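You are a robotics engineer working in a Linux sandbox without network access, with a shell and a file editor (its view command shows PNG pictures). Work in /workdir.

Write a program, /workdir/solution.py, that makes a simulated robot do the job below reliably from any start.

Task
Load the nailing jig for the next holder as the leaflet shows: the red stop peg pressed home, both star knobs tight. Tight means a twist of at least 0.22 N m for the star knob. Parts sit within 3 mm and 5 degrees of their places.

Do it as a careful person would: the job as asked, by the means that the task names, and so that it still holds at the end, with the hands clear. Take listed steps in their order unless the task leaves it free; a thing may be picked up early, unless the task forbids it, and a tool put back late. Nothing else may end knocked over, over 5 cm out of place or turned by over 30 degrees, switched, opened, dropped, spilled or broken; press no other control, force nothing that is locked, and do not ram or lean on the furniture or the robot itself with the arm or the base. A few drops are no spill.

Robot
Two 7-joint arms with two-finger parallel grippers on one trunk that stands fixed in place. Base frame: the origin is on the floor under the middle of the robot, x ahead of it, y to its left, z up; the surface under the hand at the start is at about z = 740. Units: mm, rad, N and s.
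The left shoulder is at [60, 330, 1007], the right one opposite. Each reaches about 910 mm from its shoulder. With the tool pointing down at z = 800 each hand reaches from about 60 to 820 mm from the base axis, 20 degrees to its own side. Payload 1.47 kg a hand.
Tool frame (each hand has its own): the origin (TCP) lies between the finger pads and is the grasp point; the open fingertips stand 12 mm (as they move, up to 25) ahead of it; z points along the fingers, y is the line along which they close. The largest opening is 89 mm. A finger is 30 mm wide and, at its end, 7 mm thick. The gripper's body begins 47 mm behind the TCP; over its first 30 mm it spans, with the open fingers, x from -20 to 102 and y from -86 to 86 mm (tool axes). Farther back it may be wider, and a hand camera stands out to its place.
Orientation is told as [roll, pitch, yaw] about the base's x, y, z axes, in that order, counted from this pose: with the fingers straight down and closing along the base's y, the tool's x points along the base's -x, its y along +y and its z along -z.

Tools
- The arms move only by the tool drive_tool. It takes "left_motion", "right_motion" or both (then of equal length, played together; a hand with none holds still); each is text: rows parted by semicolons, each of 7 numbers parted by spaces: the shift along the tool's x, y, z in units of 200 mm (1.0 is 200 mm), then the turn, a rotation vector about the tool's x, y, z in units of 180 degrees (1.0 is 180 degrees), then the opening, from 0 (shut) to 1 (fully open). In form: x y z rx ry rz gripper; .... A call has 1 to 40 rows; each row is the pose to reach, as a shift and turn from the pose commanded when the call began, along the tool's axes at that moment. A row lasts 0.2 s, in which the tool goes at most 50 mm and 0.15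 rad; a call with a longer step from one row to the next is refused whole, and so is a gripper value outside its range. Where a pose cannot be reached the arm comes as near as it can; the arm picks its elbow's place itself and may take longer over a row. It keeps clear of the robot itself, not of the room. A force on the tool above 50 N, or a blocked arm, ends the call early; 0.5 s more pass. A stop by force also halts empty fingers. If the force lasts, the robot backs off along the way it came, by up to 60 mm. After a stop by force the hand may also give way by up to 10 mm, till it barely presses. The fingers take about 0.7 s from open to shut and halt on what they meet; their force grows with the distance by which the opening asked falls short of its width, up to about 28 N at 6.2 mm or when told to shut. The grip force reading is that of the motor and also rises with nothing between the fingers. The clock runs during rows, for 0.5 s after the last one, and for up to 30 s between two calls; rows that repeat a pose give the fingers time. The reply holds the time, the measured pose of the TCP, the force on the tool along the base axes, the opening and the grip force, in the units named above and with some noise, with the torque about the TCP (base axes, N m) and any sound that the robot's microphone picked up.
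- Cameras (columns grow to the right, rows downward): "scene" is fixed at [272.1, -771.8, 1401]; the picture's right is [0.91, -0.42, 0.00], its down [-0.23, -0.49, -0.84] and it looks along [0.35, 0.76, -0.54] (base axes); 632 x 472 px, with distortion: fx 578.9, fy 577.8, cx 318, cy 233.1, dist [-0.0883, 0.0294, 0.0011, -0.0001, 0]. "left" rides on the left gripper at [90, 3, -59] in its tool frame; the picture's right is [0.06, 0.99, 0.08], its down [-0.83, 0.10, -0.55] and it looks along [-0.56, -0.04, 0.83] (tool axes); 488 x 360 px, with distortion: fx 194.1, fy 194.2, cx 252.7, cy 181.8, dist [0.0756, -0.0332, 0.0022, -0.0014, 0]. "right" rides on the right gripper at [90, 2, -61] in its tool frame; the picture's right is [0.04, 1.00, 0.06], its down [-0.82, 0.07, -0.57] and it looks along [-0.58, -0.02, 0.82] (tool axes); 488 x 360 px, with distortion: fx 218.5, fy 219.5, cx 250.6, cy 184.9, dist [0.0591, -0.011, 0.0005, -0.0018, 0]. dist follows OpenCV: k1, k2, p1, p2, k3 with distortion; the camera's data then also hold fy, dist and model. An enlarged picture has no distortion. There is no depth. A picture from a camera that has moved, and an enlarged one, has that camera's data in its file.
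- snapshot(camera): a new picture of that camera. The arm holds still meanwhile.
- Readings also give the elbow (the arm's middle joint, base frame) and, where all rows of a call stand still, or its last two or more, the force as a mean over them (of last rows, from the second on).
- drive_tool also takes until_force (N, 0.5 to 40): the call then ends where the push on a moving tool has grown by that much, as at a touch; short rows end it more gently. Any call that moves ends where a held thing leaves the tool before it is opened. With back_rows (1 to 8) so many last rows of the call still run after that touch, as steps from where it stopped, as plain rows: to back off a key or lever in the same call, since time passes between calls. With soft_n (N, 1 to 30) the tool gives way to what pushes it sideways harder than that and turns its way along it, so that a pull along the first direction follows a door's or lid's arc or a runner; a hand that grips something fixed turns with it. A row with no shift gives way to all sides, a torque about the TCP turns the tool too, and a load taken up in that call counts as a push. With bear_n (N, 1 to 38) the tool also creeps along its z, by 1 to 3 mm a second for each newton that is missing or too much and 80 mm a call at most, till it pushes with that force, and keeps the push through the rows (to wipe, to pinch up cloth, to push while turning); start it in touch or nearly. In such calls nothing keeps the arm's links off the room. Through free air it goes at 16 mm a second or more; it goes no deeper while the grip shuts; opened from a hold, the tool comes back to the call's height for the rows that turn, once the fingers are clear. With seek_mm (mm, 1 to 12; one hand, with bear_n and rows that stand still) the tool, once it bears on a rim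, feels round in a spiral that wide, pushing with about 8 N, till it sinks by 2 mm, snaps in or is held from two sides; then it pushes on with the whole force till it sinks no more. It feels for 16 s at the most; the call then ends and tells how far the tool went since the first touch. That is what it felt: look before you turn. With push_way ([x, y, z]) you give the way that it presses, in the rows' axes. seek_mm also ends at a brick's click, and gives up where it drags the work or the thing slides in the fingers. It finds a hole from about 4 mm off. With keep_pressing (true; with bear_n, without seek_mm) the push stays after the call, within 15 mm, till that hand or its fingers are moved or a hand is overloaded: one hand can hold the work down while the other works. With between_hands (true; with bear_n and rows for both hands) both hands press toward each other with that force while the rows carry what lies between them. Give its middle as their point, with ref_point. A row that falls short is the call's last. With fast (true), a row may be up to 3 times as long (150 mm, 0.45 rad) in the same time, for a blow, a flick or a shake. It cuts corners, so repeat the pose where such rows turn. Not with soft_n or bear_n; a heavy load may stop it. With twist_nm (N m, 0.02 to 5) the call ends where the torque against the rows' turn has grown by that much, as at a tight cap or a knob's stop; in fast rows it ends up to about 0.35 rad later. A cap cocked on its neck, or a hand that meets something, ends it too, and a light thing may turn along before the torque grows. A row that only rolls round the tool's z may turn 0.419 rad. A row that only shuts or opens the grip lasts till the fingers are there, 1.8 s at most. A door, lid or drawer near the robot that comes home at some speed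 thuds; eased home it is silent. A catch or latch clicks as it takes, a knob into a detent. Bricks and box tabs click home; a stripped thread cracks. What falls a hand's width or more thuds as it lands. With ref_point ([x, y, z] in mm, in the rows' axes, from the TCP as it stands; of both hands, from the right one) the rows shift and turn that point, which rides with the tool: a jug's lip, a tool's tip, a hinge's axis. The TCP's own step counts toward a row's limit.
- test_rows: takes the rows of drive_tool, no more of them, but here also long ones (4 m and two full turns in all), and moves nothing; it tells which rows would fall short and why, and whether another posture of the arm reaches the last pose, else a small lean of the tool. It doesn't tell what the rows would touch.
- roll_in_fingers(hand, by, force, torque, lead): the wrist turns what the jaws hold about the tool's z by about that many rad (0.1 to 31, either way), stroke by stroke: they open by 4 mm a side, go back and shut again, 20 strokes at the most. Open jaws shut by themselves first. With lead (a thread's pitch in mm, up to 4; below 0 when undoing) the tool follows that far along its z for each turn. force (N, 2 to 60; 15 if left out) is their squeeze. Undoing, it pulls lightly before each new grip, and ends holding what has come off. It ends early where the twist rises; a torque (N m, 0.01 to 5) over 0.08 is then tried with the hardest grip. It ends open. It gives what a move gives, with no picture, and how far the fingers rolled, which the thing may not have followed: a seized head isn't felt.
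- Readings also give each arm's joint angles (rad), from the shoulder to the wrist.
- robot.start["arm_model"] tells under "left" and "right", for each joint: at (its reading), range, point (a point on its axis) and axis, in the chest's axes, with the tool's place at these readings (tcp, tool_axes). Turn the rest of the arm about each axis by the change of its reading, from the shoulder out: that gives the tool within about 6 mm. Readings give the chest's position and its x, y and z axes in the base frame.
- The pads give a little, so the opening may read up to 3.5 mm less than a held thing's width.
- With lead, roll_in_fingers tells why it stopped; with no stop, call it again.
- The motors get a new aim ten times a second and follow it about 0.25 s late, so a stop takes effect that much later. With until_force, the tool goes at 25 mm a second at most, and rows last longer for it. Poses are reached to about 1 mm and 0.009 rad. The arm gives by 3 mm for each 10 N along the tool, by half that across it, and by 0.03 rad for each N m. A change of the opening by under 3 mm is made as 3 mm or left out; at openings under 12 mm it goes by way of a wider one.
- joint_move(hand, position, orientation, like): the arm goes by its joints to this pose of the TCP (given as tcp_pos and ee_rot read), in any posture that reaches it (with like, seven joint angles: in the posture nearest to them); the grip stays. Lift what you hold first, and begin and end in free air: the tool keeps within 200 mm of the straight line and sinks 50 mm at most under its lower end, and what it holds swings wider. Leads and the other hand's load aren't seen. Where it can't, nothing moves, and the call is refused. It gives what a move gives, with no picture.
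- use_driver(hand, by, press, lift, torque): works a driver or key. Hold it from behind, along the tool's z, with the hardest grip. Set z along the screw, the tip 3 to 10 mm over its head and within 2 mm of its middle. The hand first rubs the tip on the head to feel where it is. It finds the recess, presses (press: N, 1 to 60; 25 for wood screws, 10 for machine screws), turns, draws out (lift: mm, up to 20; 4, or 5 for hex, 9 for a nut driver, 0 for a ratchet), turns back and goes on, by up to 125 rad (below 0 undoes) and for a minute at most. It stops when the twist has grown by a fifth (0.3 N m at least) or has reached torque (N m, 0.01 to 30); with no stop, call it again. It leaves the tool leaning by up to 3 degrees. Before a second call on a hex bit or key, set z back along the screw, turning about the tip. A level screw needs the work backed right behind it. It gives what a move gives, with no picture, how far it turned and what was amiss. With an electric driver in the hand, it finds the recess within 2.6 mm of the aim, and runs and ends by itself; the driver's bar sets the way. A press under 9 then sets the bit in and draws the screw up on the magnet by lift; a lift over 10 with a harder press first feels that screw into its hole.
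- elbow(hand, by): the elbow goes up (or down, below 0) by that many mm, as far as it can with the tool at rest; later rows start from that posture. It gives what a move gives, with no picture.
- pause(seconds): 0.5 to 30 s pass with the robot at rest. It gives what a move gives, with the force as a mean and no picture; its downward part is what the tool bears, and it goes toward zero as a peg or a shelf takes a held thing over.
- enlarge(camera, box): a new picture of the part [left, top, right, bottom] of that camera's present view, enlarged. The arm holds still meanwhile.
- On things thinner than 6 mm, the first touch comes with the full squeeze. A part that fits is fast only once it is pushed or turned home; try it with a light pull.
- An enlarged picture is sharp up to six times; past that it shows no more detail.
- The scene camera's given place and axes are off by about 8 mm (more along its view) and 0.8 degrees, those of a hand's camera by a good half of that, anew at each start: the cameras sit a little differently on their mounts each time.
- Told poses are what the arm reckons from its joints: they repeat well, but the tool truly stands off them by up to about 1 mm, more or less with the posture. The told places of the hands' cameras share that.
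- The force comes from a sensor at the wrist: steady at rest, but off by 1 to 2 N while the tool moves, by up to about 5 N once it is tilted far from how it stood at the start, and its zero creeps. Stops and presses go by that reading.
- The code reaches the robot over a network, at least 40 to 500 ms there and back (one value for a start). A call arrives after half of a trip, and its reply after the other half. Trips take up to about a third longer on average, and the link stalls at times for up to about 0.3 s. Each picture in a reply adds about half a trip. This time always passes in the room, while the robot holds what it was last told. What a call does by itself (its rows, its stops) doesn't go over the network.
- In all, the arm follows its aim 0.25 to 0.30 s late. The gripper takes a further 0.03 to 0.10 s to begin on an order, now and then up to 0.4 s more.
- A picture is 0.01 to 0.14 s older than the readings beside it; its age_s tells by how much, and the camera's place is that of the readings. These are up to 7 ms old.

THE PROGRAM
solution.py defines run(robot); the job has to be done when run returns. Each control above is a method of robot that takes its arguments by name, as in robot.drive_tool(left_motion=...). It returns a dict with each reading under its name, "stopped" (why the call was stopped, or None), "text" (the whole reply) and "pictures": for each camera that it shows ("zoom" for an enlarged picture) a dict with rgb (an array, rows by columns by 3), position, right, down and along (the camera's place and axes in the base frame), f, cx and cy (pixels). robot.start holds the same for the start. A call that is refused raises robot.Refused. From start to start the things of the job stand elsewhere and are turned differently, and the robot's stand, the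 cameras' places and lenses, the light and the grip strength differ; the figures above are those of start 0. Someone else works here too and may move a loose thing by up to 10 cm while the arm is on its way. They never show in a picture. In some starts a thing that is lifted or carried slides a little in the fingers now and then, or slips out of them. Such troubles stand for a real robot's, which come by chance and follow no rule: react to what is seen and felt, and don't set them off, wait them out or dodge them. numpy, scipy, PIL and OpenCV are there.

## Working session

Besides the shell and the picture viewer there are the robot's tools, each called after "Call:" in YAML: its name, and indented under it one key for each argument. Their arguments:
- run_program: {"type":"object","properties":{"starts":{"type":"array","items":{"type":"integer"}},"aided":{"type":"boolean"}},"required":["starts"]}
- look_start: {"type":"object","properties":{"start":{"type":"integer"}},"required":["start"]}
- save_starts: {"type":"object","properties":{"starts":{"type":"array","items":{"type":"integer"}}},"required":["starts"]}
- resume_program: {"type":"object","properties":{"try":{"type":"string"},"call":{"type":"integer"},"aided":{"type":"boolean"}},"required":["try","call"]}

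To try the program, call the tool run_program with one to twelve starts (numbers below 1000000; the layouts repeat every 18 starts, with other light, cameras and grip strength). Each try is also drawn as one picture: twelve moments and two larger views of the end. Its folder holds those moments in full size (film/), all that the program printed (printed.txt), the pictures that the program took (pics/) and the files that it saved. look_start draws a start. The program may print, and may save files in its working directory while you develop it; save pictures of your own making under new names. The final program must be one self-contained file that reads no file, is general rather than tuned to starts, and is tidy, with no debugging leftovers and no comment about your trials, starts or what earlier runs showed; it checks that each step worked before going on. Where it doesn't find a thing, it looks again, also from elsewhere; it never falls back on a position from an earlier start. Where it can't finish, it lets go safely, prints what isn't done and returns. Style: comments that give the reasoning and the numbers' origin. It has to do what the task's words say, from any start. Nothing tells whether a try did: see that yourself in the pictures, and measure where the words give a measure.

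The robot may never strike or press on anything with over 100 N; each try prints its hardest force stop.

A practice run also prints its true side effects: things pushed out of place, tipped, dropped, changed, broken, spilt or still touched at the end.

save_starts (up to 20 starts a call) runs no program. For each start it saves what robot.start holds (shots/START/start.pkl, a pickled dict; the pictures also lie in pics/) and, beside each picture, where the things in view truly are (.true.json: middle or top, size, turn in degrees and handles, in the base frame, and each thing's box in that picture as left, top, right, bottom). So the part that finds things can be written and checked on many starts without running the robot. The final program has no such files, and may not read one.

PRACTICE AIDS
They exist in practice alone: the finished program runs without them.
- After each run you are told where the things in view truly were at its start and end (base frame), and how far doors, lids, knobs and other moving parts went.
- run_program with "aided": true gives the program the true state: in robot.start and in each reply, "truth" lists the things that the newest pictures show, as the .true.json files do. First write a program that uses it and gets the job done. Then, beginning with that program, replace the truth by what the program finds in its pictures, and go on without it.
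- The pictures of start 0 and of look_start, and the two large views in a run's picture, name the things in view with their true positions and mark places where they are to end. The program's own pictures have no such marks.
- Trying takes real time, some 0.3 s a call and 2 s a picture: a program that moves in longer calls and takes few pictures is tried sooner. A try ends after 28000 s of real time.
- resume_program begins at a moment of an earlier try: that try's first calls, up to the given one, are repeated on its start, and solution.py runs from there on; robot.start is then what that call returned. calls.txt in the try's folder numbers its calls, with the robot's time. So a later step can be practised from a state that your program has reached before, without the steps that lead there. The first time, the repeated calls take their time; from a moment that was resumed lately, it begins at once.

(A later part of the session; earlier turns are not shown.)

```bash
cd /workdir/dev; cat mk.sh; cat ed.py; wc -l src/*; cat src/p1_geo.py src/p2_shapes.py
```

```text
#!/bin/bash
# mk.sh [python dict for the dev wrapper | final]
cd /workdir/dev
if [ "$1" = final ]; then cat src/p*.py > ../solution.py
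else (cat src/p*.py; echo; echo "CFG = dict($1)"; cat dbg.py) > ../solution.py; fi
python -m py_compile ../solution.py && wc -l ../solution.py
def sub(f,a,b,n=1):
    f='/workdir/dev/'+({'1':'src/p1_geo.py','2':'src/p2_shapes.py','3':'src/p3_vision.py','4':'src/p4_arm.py','5':'src/p5_plan.py','6':'src/p6_bench.py','7':'src/p7_job.py'}.get(str(f),f))
    s=open(f).read(); assert s.count(a)>=1,(f,a); assert n==0 or s.count(a)==1,('many',f,a); open(f,'w').write(s.replace(a,b))
   207 src/p1_geo.py
   169 src/p2_shapes.py
   395 src/p3_vision.py
   200 src/p4_arm.py
   286 src/p5_plan.py
   303 src/p6_bench.py
   419 src/p7_job.py
  1979 total
from collections import namedtuple
from functools import lru_cache, partial
from itertools import compress, islice, product
from operator import itemgetter

import cv2
import numpy as np
from scipy.spatial import cKDTree
from scipy.spatial.transform import Rotation

# --------------------------------------------------------------------------
# Poses: 4 x 4 matrices, mm and degrees
# --------------------------------------------------------------------------
EX, EY, EZ = np.eye(3)
FIRST = itemgetter(0)                      # options are tuples that begin with their cost or score


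def shift(x=0.0, y=0.0, z=0.0):
    T = np.eye(4)
    T[:3, 3] = x, y, z
    return T


def turn(axis, degrees):
    T = np.eye(4)
    T[:3, :3] = cv2.Rodrigues(np.radians(degrees) * np.asarray(axis, float))[0]
    return T


def frame(x, y, z, origin):
    T = np.eye(4)
    T[:3] = np.array([x, y, z, origin]).T
    return T


def inv(T):
    return frame(*T[:3, :3], -T[:3, :3].T @ T[:3, 3])


def apply(T, points):
    return np.asarray(points, float) @ T[:3, :3].T + T[:3, 3]


def scaled(pose, scale):
    return frame(*pose[:3, :3].T, pose[:3, 3] * scale)


def raised(pose, height):
    return shift(0, 0, height) @ pose


def unit(v):
    return v / np.maximum(np.linalg.norm(v, axis=-1, keepdims=True), 1e-12)


def step_of(six):
    """The pose of a shift (mm) and a rotation vector (rad)."""
    return shift(*six[:3]) @ turn(six[3:6], np.degrees(1.0))


def six_of(T):
    return np.r_[T[:3, 3], Rotation.from_matrix(T[:3, :3]).as_rotvec()]


def spread(mm, degrees):
    """How uncertain a pose is, along and about its own axes."""
    return np.r_[np.ones(3) * mm, np.radians(np.ones(3) * degrees)]


def differ(a, b, mm, degrees):
    return bool(np.any(np.abs(six_of(inv(a) @ b)) > spread(mm, degrees)))


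def yaw_of(T):
    return np.degrees(np.arctan2(T[1, 0], T[0, 0]))


def wrap(degrees):
    return (degrees + 180.0) % 360.0 - 180.0


def angle(a, b):
    return np.degrees(np.arccos(np.clip(unit(a) @ unit(b), -1.0, 1.0)))


# --------------------------------------------------------------------------
# Shapes: the edges that a camera may see, and the faces that may hide them
# --------------------------------------------------------------------------
class Shape:
    def __init__(self):
        self.edges = []       # start, end and the normals of the two faces that meet there
        self.smooth = []      # the edges of a rounded surface show only as its outline
        self.faces = []       # triangles
        self.rivals = []      # moves after which it looks nearly the same, and misleads a fit
        self.cache = {}

    def loft(self, rings, place=np.eye(4), smooth=(), round_rings=(), caps=True):
        """A solid through rings of equally many points, each anticlockwise seen from the next.

        smooth is True or lists the corners that are rounded off; round_rings does so for rings.
        """
        rings = apply(place, rings)
        count = rings.shape[1]
        after = np.roll(rings, -1, axis=1)
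        sides = unit(np.cross(after[1:] - rings[:-1], rings[1:] - after[:-1]))
        ends = unit(np.cross(rings, after).sum(1))
        normals = np.concatenate([[np.tile(-ends[0], (count, 1))], sides,
                                  [np.tile(ends[-1], (count, 1))]])
        for k in range(len(rings)):
            self.edges += list(np.stack([rings[k], after[k], normals[k], normals[k + 1]], 1))
            self.smooth += [k in round_rings] * count
        for k in range(len(rings) - 1):
            self.edges += list(np.stack([rings[k], rings[k + 1], sides[k],
                                         np.roll(sides[k], 1, axis=0)], 1))
            self.smooth += [smooth is True or i in smooth for i in range(count)]
        # A third of a round thing's facets is enough to tell what it hides.
        rings = rings[:, ::3] if smooth is True else rings
        after = np.roll(rings, -1, axis=1)
        for k in range(len(rings) - 1):
            self.faces += list(np.stack([rings[k], after[k], after[k + 1]], 1))
            self.faces += list(np.stack([rings[k], after[k + 1], rings[k + 1]], 1))
        if caps:
            for a, b in ((after[0], rings[0]), (rings[-1], after[-1])):
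                self.faces += list(np.stack([np.tile(a.mean(0), (len(a), 1)), a, b], 1))
        return self

    def prism(self, outline, low, high, place=np.eye(4), **style):
        return self.loft([level(outline, low), level(outline, high)], place, **style)

    def lathe(self, profile, place=np.eye(4), **style):
        """A turned solid from (radius, height) pairs."""
        return self.loft([level(circle(r), z) for r, z in profile], place, smooth=True, **style)

    def mark(self, outline, place):
        """An outline on a flat face: the mouth of a hole, the head of a screw."""
        ring = apply(place, level(outline, 0.0))
        normal = np.tile(place[:3, 2], (len(ring), 1))
        self.edges += list(np.stack([ring, np.roll(ring, -1, axis=0), normal, normal], 1))
        self.smooth += [False] * len(ring)
        return self

    def crosswise(self):
        """The same shape without the edges that run along x."""
        shape = Shape()
        kept = [abs(unit(edge[1] - edge[0])[0]) < 0.9 for edge in self.edges]
        shape.edges, shape.smooth = list(compress(self.edges, kept)), list(compress(self.smooth, kept))
        shape.faces = self.faces
        return shape

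    def samples(self, spacing):
        """Points along the edges, evenly spaced, each with its edge's direction and faces."""
        if spacing not in self.cache:
            edges = np.array(self.edges)
            span = edges[:, 1] - edges[:, 0]
            length = np.linalg.norm(span, axis=1)
            ends = np.cumsum(length)
            at = np.arange(spacing / 2, ends[-1], spacing)
            index = np.searchsorted(ends, at)
            share = 1 - (ends[index] - at) / length[index]
            self.cache[spacing] = dict(
                point=edges[index, 0] + share[:, None] * span[index], along=unit(span[index]),
                normals=edges[index, 2:], smooth=np.array(self.smooth)[index])
        return self.cache[spacing]

    def surface(self, spacing):
        """Points about spacing apart, all over the faces and along the edges."""
        if ("surface", spacing) not in self.cache:
            origin, a, b = self.triangles().transpose(1, 0, 2)
            a, b = a - origin, b - origin
            areas = np.cumsum(np.linalg.norm(np.cross(a, b), axis=1)) / (2 * spacing ** 2)
            count = np.arange(int(areas[-1]))
            face = np.searchsorted(areas, count + 0.5)
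            u, v = np.outer([0.754878, 0.569840], count) % 1     # the R2 sequence spreads evenly
            u, v = np.where(u + v > 1, [1 - u, 1 - v], [u, v])[..., None]
            edges = self.samples(spacing)
            self.cache["surface", spacing] = np.r_[origin[face] + u * a[face] + v * b[face],
                                                   edges["point"][~edges["smooth"]]]
        return self.cache["surface", spacing]

    def corners(self):
        """Those of the box around the shape."""
        ends = np.array(self.edges)[:, 0]
        return np.stack(np.meshgrid(*np.c_[ends.min(0), ends.max(0)]), -1).reshape(-1, 3)

    def triangles(self):
        if "faces" not in self.cache:
            self.cache["faces"] = np.array(self.faces)
        return self.cache["faces"]


def level(outline, z):
    return np.c_[np.asarray(outline, float), np.full(len(outline), z)]


def circle(radius, count=36):
    a = np.arange(count) * 2 * np.pi / count
    return radius * np.c_[np.cos(a), np.sin(a)]


def oblong(x, y):
    return np.array([(-x, -y), (x, -y), (x, y), (-x, y)], float)


def mirrored(half):
    """The outline whose half at y < 0 is given, in the order of rising x."""
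    half = np.asarray(half, float)
    return np.r_[half, half[::-1] * (1, -1)]


# --------------------------------------------------------------------------
# The things. Sizes are measured from enlarged pictures; all things share one scale, which is
# found anew on the jig. Tapered parts have x toward the narrow end, and z up.
# --------------------------------------------------------------------------
UPRIGHT = frame(EX, EZ, -EY, [0, 0, 0])    # stands an outline up in the x-z plane
ACROSS = frame(EY, EZ, EX, [0, 0, 0])      # stands it up in the y-z plane
TAPER = 4.72                               # of the jig, core, face slat and guide, each side
PLATE_THICK = 18.3
STUD_X, STUD_TOP = 72.6, 96.2
PEG_HOLE = (0.0, -62.8)
SLAT_THICK = 7.55
SIDE_TOP = 73.35                           # the side slats' level edge, over the plate
SIDE_TAPER, SIDE_HALF, FACE_HALF = 3.6, 27.99, 41.89
CORE_BODY, CORE_TOP, CORE_HANDLE = 40.3, 59.0, 21.6
GUIDE_THICK, GUIDE_TOP, GUIDE_HANDLE = 6.0, 28.0, 18.0
KNOB_TOP = 17.1
PEG_TOP, PEG_HEAD, PEG_TIP = 84.1, 39.4, 13.0     # from its shoulder, which rests on the hole's rim
BLOCK_TOP = 21.8
SLOT_PITCH, SLOT_FLOOR = 45.47, 8.0


def side_frame(side):
    """Along the core's flank, on the far (+1) or the near (-1) side of the jig."""
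    return shift(0, side * 33.75, 0) @ turn(EZ, -side * TAPER)


def jig_shape():
    """Origin: the middle of the plate's top; y runs toward the two pins."""
    shape = Shape().prism(oblong(125.87, 85.81), -PLATE_THICK, 0)
    for x, y in oblong(111.05, 70.71):
        shape.mark(circle(3.09), shift(x, y, 0.3))
    shape.mark(circle(6.09), shift(*PEG_HOLE, 0))
    ramp = [(-75.73, 0), (78.23, 0), (78.23, 27.21), (-75.73, 7.82)]
    stop = [(-89.15, 0), (-75.67, 0), (-75.67, 17.94), (-78.02, 23.15), (-89.15, 23.15)]
    fence = np.array([(8.62, 0), (18.56, 0), (18.56, 38.34), (10.82, 38.34), (8.62, 34.2)])
    core_stop = np.array([(61.14, 0), (66.72, 0), (66.72, 9.07), (63.0, 9.07), (61.14, 5.87)])
    for s in (-1, 1):
        shape.prism(ramp, *sorted([0, -s * 8.75]), side_frame(s) @ UPRIGHT)
        shape.prism(stop, *sorted([s * 0.77, -s * 9.41]), side_frame(s) @ UPRIGHT)
        shape.prism((fence * (s, 1))[::s], -62.9, 62.16, side_frame(s) @ ACROSS)
        shape.prism((core_stop * (s, 1))[::s], -14.17, 14.17, UPRIGHT)
        shape.lathe([(3.85, 0), (3.85, STUD_TOP - 1.9), (3.02, STUD_TOP)], shift(s * STUD_X))
    for along in (-46.58, 44.5):
        shape.lathe([(3.98, 35.3), (3.98, 83.7), (1.5, 89.0)],
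                    side_frame(1) @ shift(along, 12.94), round_rings=(0, 1))
    return shape


def tapered(length, width, degrees=TAPER):
    rise = np.tan(np.radians(degrees)) * length
    return mirrored([(-length, -width - rise), (length, -width + rise)])


def add_handle(shape, length, width, low, high, radius):
    """A bar with rounded corners and top edges."""
    def ring(inset, z):
        arc = np.radians([0, 30, 60, 90])
        return level(np.concatenate([
            corner + (radius - inset) * np.c_[np.cos(arc + a), np.sin(arc + a)]
            for corner, a in zip(oblong(length - radius, width - radius),
                                 np.radians([180, 270, 0, 90]))]), z)
    rings = [ring(0, low)] + [ring(radius * i, high - radius * d) for i, d in
                              ((0, 1), (0.134, 0.5), (0.5, 0.134), (0.95, 0))]
    return shape.loft(rings, smooth=range(16), round_rings=(1, 2, 4))


def core_shape():
    rings = [level(tapered(60.52 - inset, 33.43 - inset), z)
             for inset, z in ((1.9, 0), (0, 3.5), (0, CORE_BODY - 4.1), (2.0, CORE_BODY))]
    return add_handle(Shape().loft(rings), 40.42, CORE_HANDLE / 2, CORE_BODY, CORE_TOP, 2.4)


def guide_shape():
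    shape = Shape().prism(tapered(86.75, 41.5), 0, GUIDE_THICK)
    for s in (-1, 1):
        shape.mark(circle(4.62), shift(s * STUD_X, 0, GUIDE_THICK))
        for t in (-1, 1):
            shape.mark(circle(2.93), shift(s * 50.43, t * (37.59 - s * 4.15), GUIDE_THICK + 0.2))
    return add_handle(shape, 24.0, GUIDE_HANDLE / 2, GUIDE_THICK, GUIDE_TOP, 3.0)


def slat_shape(length, width, degrees, ears, notch_x, notch_y):
    """A tapered board with a notch in each end; origin in its middle, z through its thickness."""
    (_, wide), (_, narrow) = tapered(length, width, degrees)[:2]
    outline = mirrored([(notch_x[0], -notch_y[0]), (-length, wide + ears[0]), (-length, wide),
                        (length, narrow), (length, narrow + ears[1]), (notch_x[1], -notch_y[1])])
    shape = Shape().prism(outline, -SLAT_THICK / 2, SLAT_THICK / 2)
    # Seen edge on, only the short edges tell where a slat ends: they count threefold.
    shape.edges += shape.edges[-len(outline):] * 2
    shape.smooth += [False] * len(outline) * 2
    return shape


def knob_shape():
    """Six lobes, one of them along x."""
    def star(inset, z):
        radius = 17.28 + 1.83 * np.cos(np.arange(72) * np.pi / 6) - inset
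        return level(radius[:, None] * circle(1.0, 72), z)
    shape = Shape().loft([star(0, 6.9), star(0, KNOB_TOP - 1.2), star(0.88, KNOB_TOP)],
                         smooth=True, round_rings=(1,))
    top = shift(0, 0, KNOB_TOP)
    shape.rivals = [turn(EZ, yaw) @ side for side in (np.eye(4), top @ turn(EX, 180))
                    for yaw in range(0, 60, 10)][1:]
    return shape.lathe([(9.0, 0), (9.0, 6.9)]).mark(circle(4.28), top).mark(circle(4.28), turn(EX, 180))


def peg_shape():
    profile = [(9.06, 0), (9.06, 42.7), (PEG_HEAD / 2, 58.75), (PEG_HEAD / 2, 80.9), (17.3, PEG_TOP)]
    return Shape().lathe(profile, round_rings=(2,)).lathe([(6.0, -PEG_TIP), (6.0, 0)])


def rack_shape():
    shape = Shape().prism(oblong(93.1, 65.69), 0, 23.6)
    for slot in (-1, 0, 1):
        shape.mark(oblong(83.04, 4.73), shift(0, slot * SLOT_PITCH, 23.6))
    return shape


def tip_ahead(opening):
    """How far the fingertips stand ahead of the TCP: each swings on a 55 mm link."""
    return 12.0 + np.sqrt(55.0 ** 2 - (opening / 2 - 8.935) ** 2) - 42.04


@lru_cache(maxsize=200)
def finger_shape(opening):
    """Pad, plate and rib of both fingers, in the tool frame."""
    def blade(width, end, radius):
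        arc = np.radians([0, 30, 60, 90])
        corner = np.c_[width - radius * (1 - np.cos(arc)), end - radius * (1 - np.sin(arc))]
        return np.r_[[(-width, -44), (width, -44)], corner, corner[::-1] * (-1, 1)]
    shape = Shape()
    for half_turn in (0, 180):
        place = turn(EZ, half_turn) @ shift(0, -opening / 2, tip_ahead(opening)) @ UPRIGHT
        for outline, inner, outer in ((blade(14.57, -1.09, 2.7), 0, 1.97),
                                      (blade(15.89, 0, 3.6), 1.97, 6.88),
                                      (blade(7.93, -8.4, 4.75), 6.88, 10.76)):
            shape.prism(outline, inner, outer, place, smooth=range(2, 10))
    return shape


@lru_cache(maxsize=200)
def hand_shape(opening):
    """Roughly the knuckles, the palm, the wrist and the box on its back."""
    root, half = tip_ahead(opening) - 38.0, opening / 2
    shape = Shape()
    for half_turn in (0, 180):
        knuckle = [(half, root), (half + 16, root), (half + 38, root - 24), (62, -80), (0, -80)]
        shape.prism(knuckle[::-1], -18, 18, turn(EZ, half_turn) @ ACROSS)
    shape.prism(oblong(20, 36), -76, -47).prism(oblong(40, 56), -250, -76)
    return shape.prism(oblong(11, 24), -140, -85, shift(-50))


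def camera_shape(x, y, z):
    """The hand's camera with its lens at this place, and the bracket that runs to the wrist."""
    outline = [(x + 14, z + 11), (x - 15, z - 6), (40, -150), (40, -190), (x + 38, z - 25)]
    return Shape().prism(outline, -18, 18, shift(0, y, 0) @ UPRIGHT)


SHAPES = {
    "jig": jig_shape(), "core": core_shape(), "guide": guide_shape(), "knob": knob_shape(),
    "peg": peg_shape(), "rack": rack_shape(),
    "leaflet": Shape().prism(oblong(260, 0.5), 0, 330),
    "block": Shape().prism(oblong(26.25, 26.25), 0, BLOCK_TOP),
    "side": slat_shape(76.69, SIDE_HALF, SIDE_TAPER, (3.5, 3.3), (-65.8, 65.8), (17.59, 10.29)),
    "face": slat_shape(79.65, FACE_HALF, TAPER, (5.5, 5.2), (-66.56, 65.91), (27.0, 16.2)),
}
KINDS = {shape: kind for kind, shape in SHAPES.items()}
```

```bash
cd /workdir/dev; cat src/p3_vision.py
```

```text
# --------------------------------------------------------------------------
# Seeing. Colours change from start to start, so things are known by their edges alone.
# --------------------------------------------------------------------------
class Body:
    """A shape at a pose: in the base frame, or in the tool frame of the arm that carries it."""

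    def __init__(self, shape, pose, scale=1.0, arm=None):
        self.shape, self.pose, self.scale, self.arm = shape, pose, scale, arm
        self.play = spread(2.5, 2)         # how far off the pose may be when it is next looked at
        self.kind = KINDS.get(shape)
        self.racked = False
        self.stray = False                 # it has fallen or was left lying askew

    def surface(self, spacing):
        return apply(self.pose, self.shape.surface(spacing) * self.scale)

    def matrix(self, view):
        """From the shape's own coordinates to those of the view's camera."""
        if self.arm is view.arm:
            T = inv(view.arm.mount @ view.arm.fix) @ self.pose
        else:
            T = inv(view.camera) @ (view.tools[self.arm] @ self.pose if self.arm else self.pose)
        return T @ np.diag([self.scale] * 3 + [1.0])


class Outlook:
    """What a hand's camera has before it, with the hands as they stand now."""

    def __init__(self, arm, arms):
        self.arm, self.told = arm, arm.tool @ arm.mount
        self.tools = {other: other.tool for other in arms}
        self.slack = np.eye(4)             # how far the arm truly stood off its told pose
        self.f, self.centre = arm.lens["f"], np.array([arm.lens["cx"], arm.lens["cy"]])
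        self.size = np.array(arm.lens["rgb"].shape[1::-1])
        self.fingers = Body(finger_shape(arm.opening), np.eye(4), arm=arm)
        self.screens = [Body(hand_shape(other.opening), np.eye(4), arm=other) for other in arms]
        self.screens += [Body(shape, np.eye(4), arm=other) for other in arms if other is not arm
                         for shape in (finger_shape(other.opening), other.camera)]

    @property
    def camera(self):
        return self.told @ self.slack @ self.arm.fix

    def project(self, q):
        return self.centre + self.f * q[..., :2] / np.maximum(q[..., 2:], 1.0)

    def visible(self, body, others, spacing):
        """The body's edge points that show: in its own frame, the camera's, and the picture's."""
        samples, T = body.shape.samples(spacing), body.matrix(self)
        q = apply(T, samples["point"])
        at = self.project(q)
        along = samples["along"] @ T[:3, :3].T
        along = along[:, :2] - q[:, :2] / np.maximum(q[:, 2:], 1.0) * along[:, 2:]
        shown = np.flatnonzero(
            faces_us(samples, q @ T[:3, :3]) & (q[:, 2] > 20) & (np.linalg.norm(along, axis=1) > 0.25)
            & np.all((at > 4) & (at < self.size - 5), axis=1))
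        cover = dict.fromkeys([body, self.fingers, *others, *self.screens])
        faces = np.concatenate([apply(b.matrix(self), b.shape.triangles()) for b in cover])
        shown = shown[~hidden(q[shown], faces)]
        return samples["point"][shown], q[shown], at[shown], unit(along[shown])


class View(Outlook):
    """An enlarged picture; those have no distortion."""

    def __init__(self, arm, arms, picture):
        super().__init__(arm, arms)
        self.told = camera_pose(picture)
        self.f, self.centre = picture["f"], np.array([picture["cx"], picture["cy"]])
        self.lens = np.array([[self.f, 0, self.centre[0]], [0, self.f, self.centre[1]], [0, 0, 1]])
        self.stand = (arm, *np.round(arm.aim[:3, 3]))    # views from one stand share its slack
        self.rgb = np.asarray(picture["rgb"])
        self.size = np.array(self.rgb.shape[1::-1])
        # The square root evens out contrast and grain between bright and dark parts.
        self.image = cv2.GaussianBlur(np.sqrt(255.0 * (self.rgb.astype(np.float32) + 4)), (0, 0), 0.8)
        self.grain = float(np.median(np.linalg.norm(self.image[2:] - self.image[:-2], axis=2))) / 2

    def without(self, bodies):
        """The image with these bodies and the hands blanked out."""
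        mask = np.zeros(self.image.shape[:2], np.uint8)
        for body in (*bodies, self.fingers, *self.screens):
            faces = apply(body.matrix(self), body.shape.triangles())
            for face in self.project(faces[faces[..., 2].min(1) > 10]):
                cv2.fillConvexPoly(mask, np.round(face).astype(np.int32), 1)
        return np.where(mask[..., None], np.float32(np.nan), self.image)

    def top_view(self, image, corner, cell, size):
        """The image as it lies on the x-y plane of the corner's frame, in cells of (x, y) mm."""
        warp = self.lens @ (inv(self.camera) @ corner)[:3, [0, 1, 3]] * (*cell, 1)
        return cv2.warpPerspective(image, warp, size, borderValue=[np.nan] * 3,
                                   flags=cv2.INTER_LINEAR | cv2.WARP_INVERSE_MAP)

    def edges_near(self, at, along, reach):
        """Colour steps across each edge point, within reach px: their offsets and strengths 0..1."""
        normal = np.c_[-along[:, 1], along[:, 0]]
        offsets = np.arange(-reach - 2.0, reach + 2.5)
        profile = 0.0
        for aside in (-2, 0, 2):
            grid = ((at + aside * along)[:, None] + offsets[:, None] * normal[:, None]).astype(np.float32)
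            profile += cv2.remap(self.image, grid, None, cv2.INTER_CUBIC, borderMode=cv2.BORDER_REPLICATE)
        slope = np.linalg.norm(profile[:, 2:] - profile[:, :-2], axis=2) / 6
        before, peak, after = slope[:, :-2], slope[:, 1:-1], slope[:, 2:]
        strength = np.clip((peak - 1.2 * self.grain) / (4 * self.grain + 4), 0, 1)
        strength *= (peak > before) & (peak >= after)
        place = offsets[2:-2] + 0.5 * (before - after) / np.minimum(before - 2 * peak + after, -1e-6)
        return normal, place, strength


def faces_us(samples, rays):
    """An edge shows if one of its faces does; on a rounded surface, if just one does."""
    front = np.einsum("nkj,nj->nk", samples["normals"], rays) < 0
    return np.where(samples["smooth"], front[:, 0] != front[:, 1], front.any(1))


def hidden(points, faces):
    """Which points (camera frame) lie more than 0.8 mm behind one of the triangles."""
    normal = np.cross(faces[:, 1] - faces[:, 0], faces[:, 2] - faces[:, 0])
    faces = faces[(normal * faces[:, 0]).sum(1) < -1e-3]
    if not len(faces) or not len(points):
        return np.zeros(len(points), bool)
    solve = np.linalg.inv(faces.transpose(0, 2, 1)).astype(np.float32)
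    a, b, c = (points.astype(np.float32) @ solve[:, i].T for i in range(3))
    behind = a + b + c > 1 + 0.8 / np.linalg.norm(points, axis=1, keepdims=True)
    return ((a >= 0) & (b >= 0) & (c >= 0) & behind).any(1)


def gliding(body, normal, mm, degrees):
    """The spread of a body that may slide on a plane and turn on it: on the table, between pads."""
    across = np.abs(normal @ body.pose[:3, :3]) > 0.7
    return spread(np.where(across, 0.7, mm), np.where(across, degrees, 0.6))


def fit(views, free, others=(), reaches=(3, 2, 1.2, 0.8), calibrate=False, spacing=1.5):
    """Move the free bodies {body: spread} until their edges lie on those of the pictures.

    Others only hide them. Reaches tell, round by round, how many mm away an edge is looked for.
    The first view's told pose counts as true. With calibrate, the first body's scale and the
    cameras' places on the hands are fitted too, helped by the fingers, whose place is known.
    """
    bodies, arms = list(free), list(dict.fromkeys(view.arm for view in views))
    stands = {}
    for view in views:
        stands.setdefault(view.stand, []).append(view)
    stands = list(stands.values())
    # Told poses are good to about 0.5 mm; the camera's mount to 5 mm (more along its view)
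    # and 0.5 degrees.
    prior = np.concatenate([free[body] for body in bodies]
                           + [spread(0.5, 0.08) if k else spread(1e-4, 1e-5) for k in range(len(stands))]
                           + [part * (1.0 if calibrate else 1e-5)
                              for part in [spread([5, 5, 10], 0.5)] * len(arms) + [np.array([0.05])]])
    mounts = 6 * (len(bodies) + len(stands))
    total = np.zeros(len(prior))
    for reach in reaches:
        rows, places, strengths = [], [], []
        for k, stand in enumerate(stands):
            for view in stand:
                for i, body in enumerate(bodies + [view.fingers] * calibrate):
                    own, q, at, along = view.visible(body, [*bodies, *others], spacing)
                    if len(q) < 4:
                        continue
                    mm = np.median(q[:, 2]) / view.f
                    normal, place, strength = view.edges_near(at, along, int(max(3, reach / mm + 1)))
                    # How far an edge moves across itself, in mm, when its point moves.
                    pull = np.c_[normal, -(normal * q[:, :2]).sum(1) / q[:, 2]] * view.f * mm / q[:, 2:]
                    by_camera = -np.c_[pull, np.cross(q, pull)]
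                    J = np.zeros((len(q), len(prior)))
                    J[:, mounts + 6 * arms.index(view.arm):][:, :6] = by_camera
                    if body.arm is not view.arm:
                        J[:, 6 * (len(bodies) + k):][:, :6] = by_camera
                    if i < len(bodies):
                        pull = pull @ body.matrix(view)[:3, :3]
                        J[:, 6 * i:][:, :6] = np.c_[pull / body.scale, np.cross(own, pull)]
                        J[:, -1] = (pull * own).sum(1) * (i == 0)
                    best = np.argsort(-strength * np.exp(-0.5 * (place * mm / reach) ** 2), axis=1)[:, :3]
                    rows.append(J)
                    places.append(np.take_along_axis(place, best, 1) * mm)
                    strengths.append(np.take_along_axis(strength, best, 1))
        if not rows:
            return
        J, places, strengths = (np.concatenate(v) for v in (rows, places, strengths))
        step, every = np.zeros(len(prior)), np.arange(len(J))
        for width in np.geomspace(reach / 2, reach / 5, 6):
            # Each point takes its likeliest edge; far ones count less as the width shrinks.
            misses = places - (J @ step)[:, None]
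            weights = strengths / (1 + (misses / width) ** 2) ** 2
            pick = weights.argmax(1)
            weight = weights[every, pick] * spacing / (15 * width ** 2)   # 15 mm of edge err alike
            step += np.linalg.solve((J.T * weight) @ J + np.diag(prior ** -2.0),
                                    J.T @ (weight * misses[every, pick]) - (total + step) / prior ** 2)
        total += step
        for i, body in enumerate(bodies):
            body.pose = body.pose @ step_of(step[6 * i:])
        for k, stand in enumerate(stands):
            for view in stand:
                view.slack = view.slack @ step_of(step[6 * (len(bodies) + k):])
        if calibrate:
            bodies[0].scale *= 1 + step[-1]
            for k, arm in enumerate(arms):
                arm.fix = arm.fix @ step_of(step[mounts + 6 * k:])


def support(views, body, others=(), doubt=20.0):
    """How well the pictures bear a body out, 0..1: the edge strength found on its edges, less
    what is found beside them, as on any grained surface. A short piece of edge proves little, so
    doubt mm more count as not found."""
    found, count, spacing = 0.0, 0, 1.5
    for view in views:
        _, q, at, along = view.visible(body, others, spacing)
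        if len(q):
            near = np.maximum(0.35 * view.f / q[:, 2:], 0.8)
            _, place, strength = view.edges_near(at, along, int(4 * near.max() + 1))
            strength = np.minimum(2 * strength, 1.0)     # a faint edge in the right place counts in full
            on = (strength * (np.abs(place) < near)).max(1)
            beside = (strength * (np.abs(np.abs(place) - 3.5 * near) < near / 2)).max(1)
            found, count = found + np.sum(on - 0.5 * beside), count + len(q)
    return found / (count + doubt / spacing)


def edge_field(image):
    """Per pixel a complex number: twice the direction of the colour step, its strength 0..1."""
    gx, gy = (np.nan_to_num(cv2.Sobel(image, -1, *d) / 8) for d in ((1, 0), (0, 1)))
    double = ((gx * gx - gy * gy).sum(2) + 2j * (gx * gy).sum(2)).astype(np.complex64)
    size = np.sqrt(np.abs(double))
    return double / (size * (size + 3.0) + 1e-6)


def agreement(field, heading):
    """Strength times cos^8 of the angle to an edge of this heading (rad), less its mean."""
    size = np.abs(field) + 1e-6
    cosine = (field * np.exp(-2j * np.asarray(heading)).astype(np.complex64)).real / size
    return size * ((0.5 - 0.5 * cosine) ** 4 - 0.27)


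def grid(ranges, cell):
    """All shifts along x, y, z within +- ranges, about cell mm apart."""
    axes = [np.linspace(-r, r, 2 * int(round(r / c)) + 1) for r, c in zip(ranges, np.ones(3) * cell)]
    poses = np.tile(np.eye(4), (np.prod([len(a) for a in axes]), 1, 1))
    poses[:, :3, 3] = np.stack(np.meshgrid(*axes), -1).reshape(-1, 3)
    return poses


def scan(views, body, moves, others=(), cell=1.5, count=3):
    """The best few of many poses body.pose @ move, by the edges that they meet."""
    scores = np.zeros(len(moves))
    for view in views:
        own, q, _, along = view.visible(body, others, 2.0)
        if len(q) < 4:
            continue
        thin = slice(None, None, len(q) // 150 + 1)
        shrink = min(1.0, np.median(q[:, 2]) / view.f / (0.7 * cell))
        field = edge_field(cv2.resize(view.image, None, fx=shrink, fy=shrink, interpolation=cv2.INTER_AREA))
        T = body.matrix(view) @ np.diag([1 / body.scale] * 3 + [1.0]) @ moves
        q = (own[thin] * body.scale) @ T[:, :3, :3].transpose(0, 2, 1) + T[:, None, :3, 3]
        at = np.floor((view.project(q) + 0.5) * shrink).astype(int)
        inside = np.all((at >= 0) & (at < field.shape[::-1]), axis=2)
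        met = field[at[..., 1] * inside, at[..., 0] * inside] * inside
        scores += agreement(met, np.arctan2(along[thin, 1], along[thin, 0])).sum(1) * thin.step
    corners = body.shape.corners() @ moves[:, :3, :3].transpose(0, 2, 1) + moves[:, None, :3, 3]
    found = []
    for _ in range(count):
        best = scores.argmax()
        found.append(body.pose @ moves[best])
        scores[np.abs(corners - corners[best]).max((1, 2)) < 1.7 * cell] = -np.inf
    return found


def choose(views, body, poses, uncertain, others=(), reaches=(3, 2, 1.2, 0.8)):
    """Fit the body from each of these poses and keep the one borne out best; gives its support.
    The first is the likeliest: another has to be clearly better."""
    results = []
    for pose, move in product(poses, [np.eye(4)] + body.shape.rivals):
        body.pose = pose @ scaled(move, body.scale)
        for view in views:
            view.slack = np.eye(4)
        fit(views, {body: uncertain}, others, reaches)
        results.append((support(views, body, others), body.pose, [view.slack for view in views]))
    best, body.pose, slacks = max(results, key=lambda result: result[0] + 0.03 * (result is results[0]))
    for view, slack in zip(views, slacks):
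        view.slack = slack
    return best


def search(view, body, yaws, low, high, count, known=()):
    """The best count places for a body that lies as it does, anywhere between two corners (x, y).

    The edges that it shows from above are slid over top views of the picture, one top view for
    each height, and score where they meet edges of the same direction.
    """
    cell, bins = 2.0, 12
    rest = body.pose @ np.diag([body.scale] * 3 + [1.0])
    rest[:2, 3] = 0.0
    samples = body.shape.samples(2.0)
    points, along = apply(rest, samples["point"]), unit(samples["along"] @ rest[:3, :3].T)
    eye = np.array([0.0, 0.0, rest[2, 3] + 400.0])
    shown = np.flatnonzero(faces_us(samples, (points - eye) @ rest[:3, :3]) & (np.abs(along[:, 2]) < 0.3))
    shown = shown[~hidden(points[shown] - eye, apply(rest, body.shape.triangles()) - eye)]
    shown = shown[::len(shown) // 200 + 1]
    points, along = points[shown], along[shown]
    rim = int(np.linalg.norm(points[:, :2], axis=1).max() / cell) + 2
    nx, ny = ((np.asarray(high) - low) / cell).astype(int) + 1
    spots = np.array([points[:, :2] @ turn(EZ, yaw)[:2, :2].T for yaw in yaws]) / cell
    spots = np.round(spots).astype(int) + rim
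    headings = np.degrees(np.arctan2(along[:, 1], along[:, 0])) + np.asarray(yaws)[:, None]
    headings = np.round(headings * bins / 180).astype(int) % bins
    heights = np.round(points[:, 2] / 3)
    image = view.without(known)
    # Short edges count as much as long ones, or any long straight line would score well.
    lengthwise = np.abs(along[:, 0]) > np.abs(along[:, 1])
    weights = np.where(lengthwise, 0.5 / max(lengthwise.sum(), 1), 0.5 / max((~lengthwise).sum(), 1))
    scores = np.zeros((len(yaws), ny, nx), np.float32)
    for height in np.unique(heights):
        layer = np.flatnonzero(heights == height)
        corner = shift(*np.asarray(low) - rim * cell, points[layer, 2].mean())
        field = edge_field(view.top_view(image, corner, (cell, cell), (nx + 2 * rim, ny + 2 * rim)))
        answers = [agreement(field, np.pi * k / bins) for k in range(bins)]
        for score, spot, heading in zip(scores, spots[:, layer], headings[:, layer]):
            for (x, y), k, weight in zip(spot, heading, weights[layer]):
                cv2.scaleAdd(answers[k][y:y + ny, x:x + nx], weight, score, score)
    found = []
    for _ in range(count):
        k, y, x = np.unravel_index(scores.argmax(), scores.shape)
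        pose = turn(EZ, yaws[k]) @ body.pose
        pose[:2, 3] = np.asarray(low) + cell * np.array([x, y])
        found.append((scores[k, y, x], pose))
        alike = np.abs(wrap(np.asarray(yaws) - yaws[k])) < 40
        scores[alike, max(y - 5, 0):y + 6, max(x - 5, 0):x + 6] = -np.inf
    return found


def relief(views, heights):
    """Points in space on the first view's edges. The other views, taken from beside it, are laid
    over it by way of one level plane after another: at a point's own height they all agree."""
    def window(image):
        return cv2.GaussianBlur(cv2.transform(image * image, np.ones((1, 3))), (9, 9), 1.8)[rows, columns]
    first, eye = views[0], views[0].camera[:3, 3]
    rays = first.camera[:3, :3] @ np.linalg.inv(first.lens)
    rows, columns = np.nonzero(cv2.Canny(cv2.convertScaleAbs(first.image), 8 * first.grain + 4,
                                         12 * first.grain + 10, L2gradient=True))
    own, *details = [view.without([]) - cv2.GaussianBlur(view.image, (0, 0), 3) for view in views]
    misfit = np.zeros((len(heights), len(rows)))
    for (layer, height), (view, detail) in product(zip(misfit, heights), zip(views[1:], details)):
        plane = np.outer(eye - view.camera[:3, 3], EZ) + (height - eye[2]) * np.eye(3)
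        laid = cv2.warpPerspective(detail, view.lens @ view.camera[:3, :3].T @ plane @ rays, own.shape[1::-1],
                                   flags=cv2.INTER_LINEAR | cv2.WARP_INVERSE_MAP, borderValue=[np.nan] * 3)
        # 0 for equal patches, 1 for unrelated ones; capped, as one view may have the point hidden.
        layer += np.fmin(window(own - laid) / (window(own) + window(laid)), 0.5) / len(details)
    least, height = misfit.min(0), heights[misfit.argmin(0)]
    rival = np.where(np.abs(heights[:, None] - height) > 8, misfit, 1.0).min(0)
    rays = np.c_[columns, rows, np.ones(len(rows))] @ rays.T
    points = eye + rays * ((height - eye[2]) / rays[:, 2])[:, None]
    return points[(least < 0.2) & (rival > least + 0.08)]


def clumps(points, radius, count):
    """The fullest few balls of this radius; points with hardly a neighbour are noise."""
    def crowd(radius):
        return cKDTree(points).query_ball_point(points, radius, return_length=True)
    points = points[crowd(5) > 5]
    for _ in range(count):
        if len(points) < 25:
            return
        inside = np.linalg.norm(points - points[crowd(0.7 * radius).argmax()], axis=1) < 1.6 * radius
        if inside.sum() >= 25:
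            yield points[inside]
        points = points[~inside]


def matches(points, body, floor, count):
    """The best few poses above the floor that lay the body's surface through these points: from
    many turns of it, each point is drawn again and again to the nearest spot of the surface."""
    surface = body.shape.surface(1.5) * body.scale
    tree, points = cKDTree(surface), points[::len(points) // 120 + 1]
    turns = Rotation.random(200, 0).as_matrix()
    origins = points.mean(0) - turns @ surface.mean(0)
    # The points were seen from above: they tell where its top is, not its middle.
    origins[:, 2] = np.percentile(points[:, 2], 97) - (turns[:, 2] @ surface[::11].T).max(1)
    for width in np.geomspace(15, 1.5, 50):
        distances, nearest = tree.query((points - origins[:, None]) @ turns, eps=0.2)
        weights = 1 / (1 + (distances / width) ** 2) ** 2
        shares = (weights / weights.sum(1, keepdims=True))[..., None]
        seen, own = (shares * points).sum(1), (shares * surface[nearest]).sum(1)
        U, _, V = np.linalg.svd((shares * (points - seen[:, None])).transpose(0, 2, 1) @ surface[nearest])
        U[..., 2] *= np.linalg.det(U @ V)[:, None]
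        turns = U @ V
        origins = seen - np.einsum("nij,nj->ni", turns, own)
    found = []
    for k in np.argsort(-weights.sum(1)):
        pose = frame(*turns[k].T, origins[k])
        spots = apply(pose, surface[::23])
        if (len(found) < count and spots[:, 2].min() > floor - 5
                and all(tree.query(apply(inv(other), spots))[0].max() > 4 for other in found)):
            found.append(pose)
    return found
```

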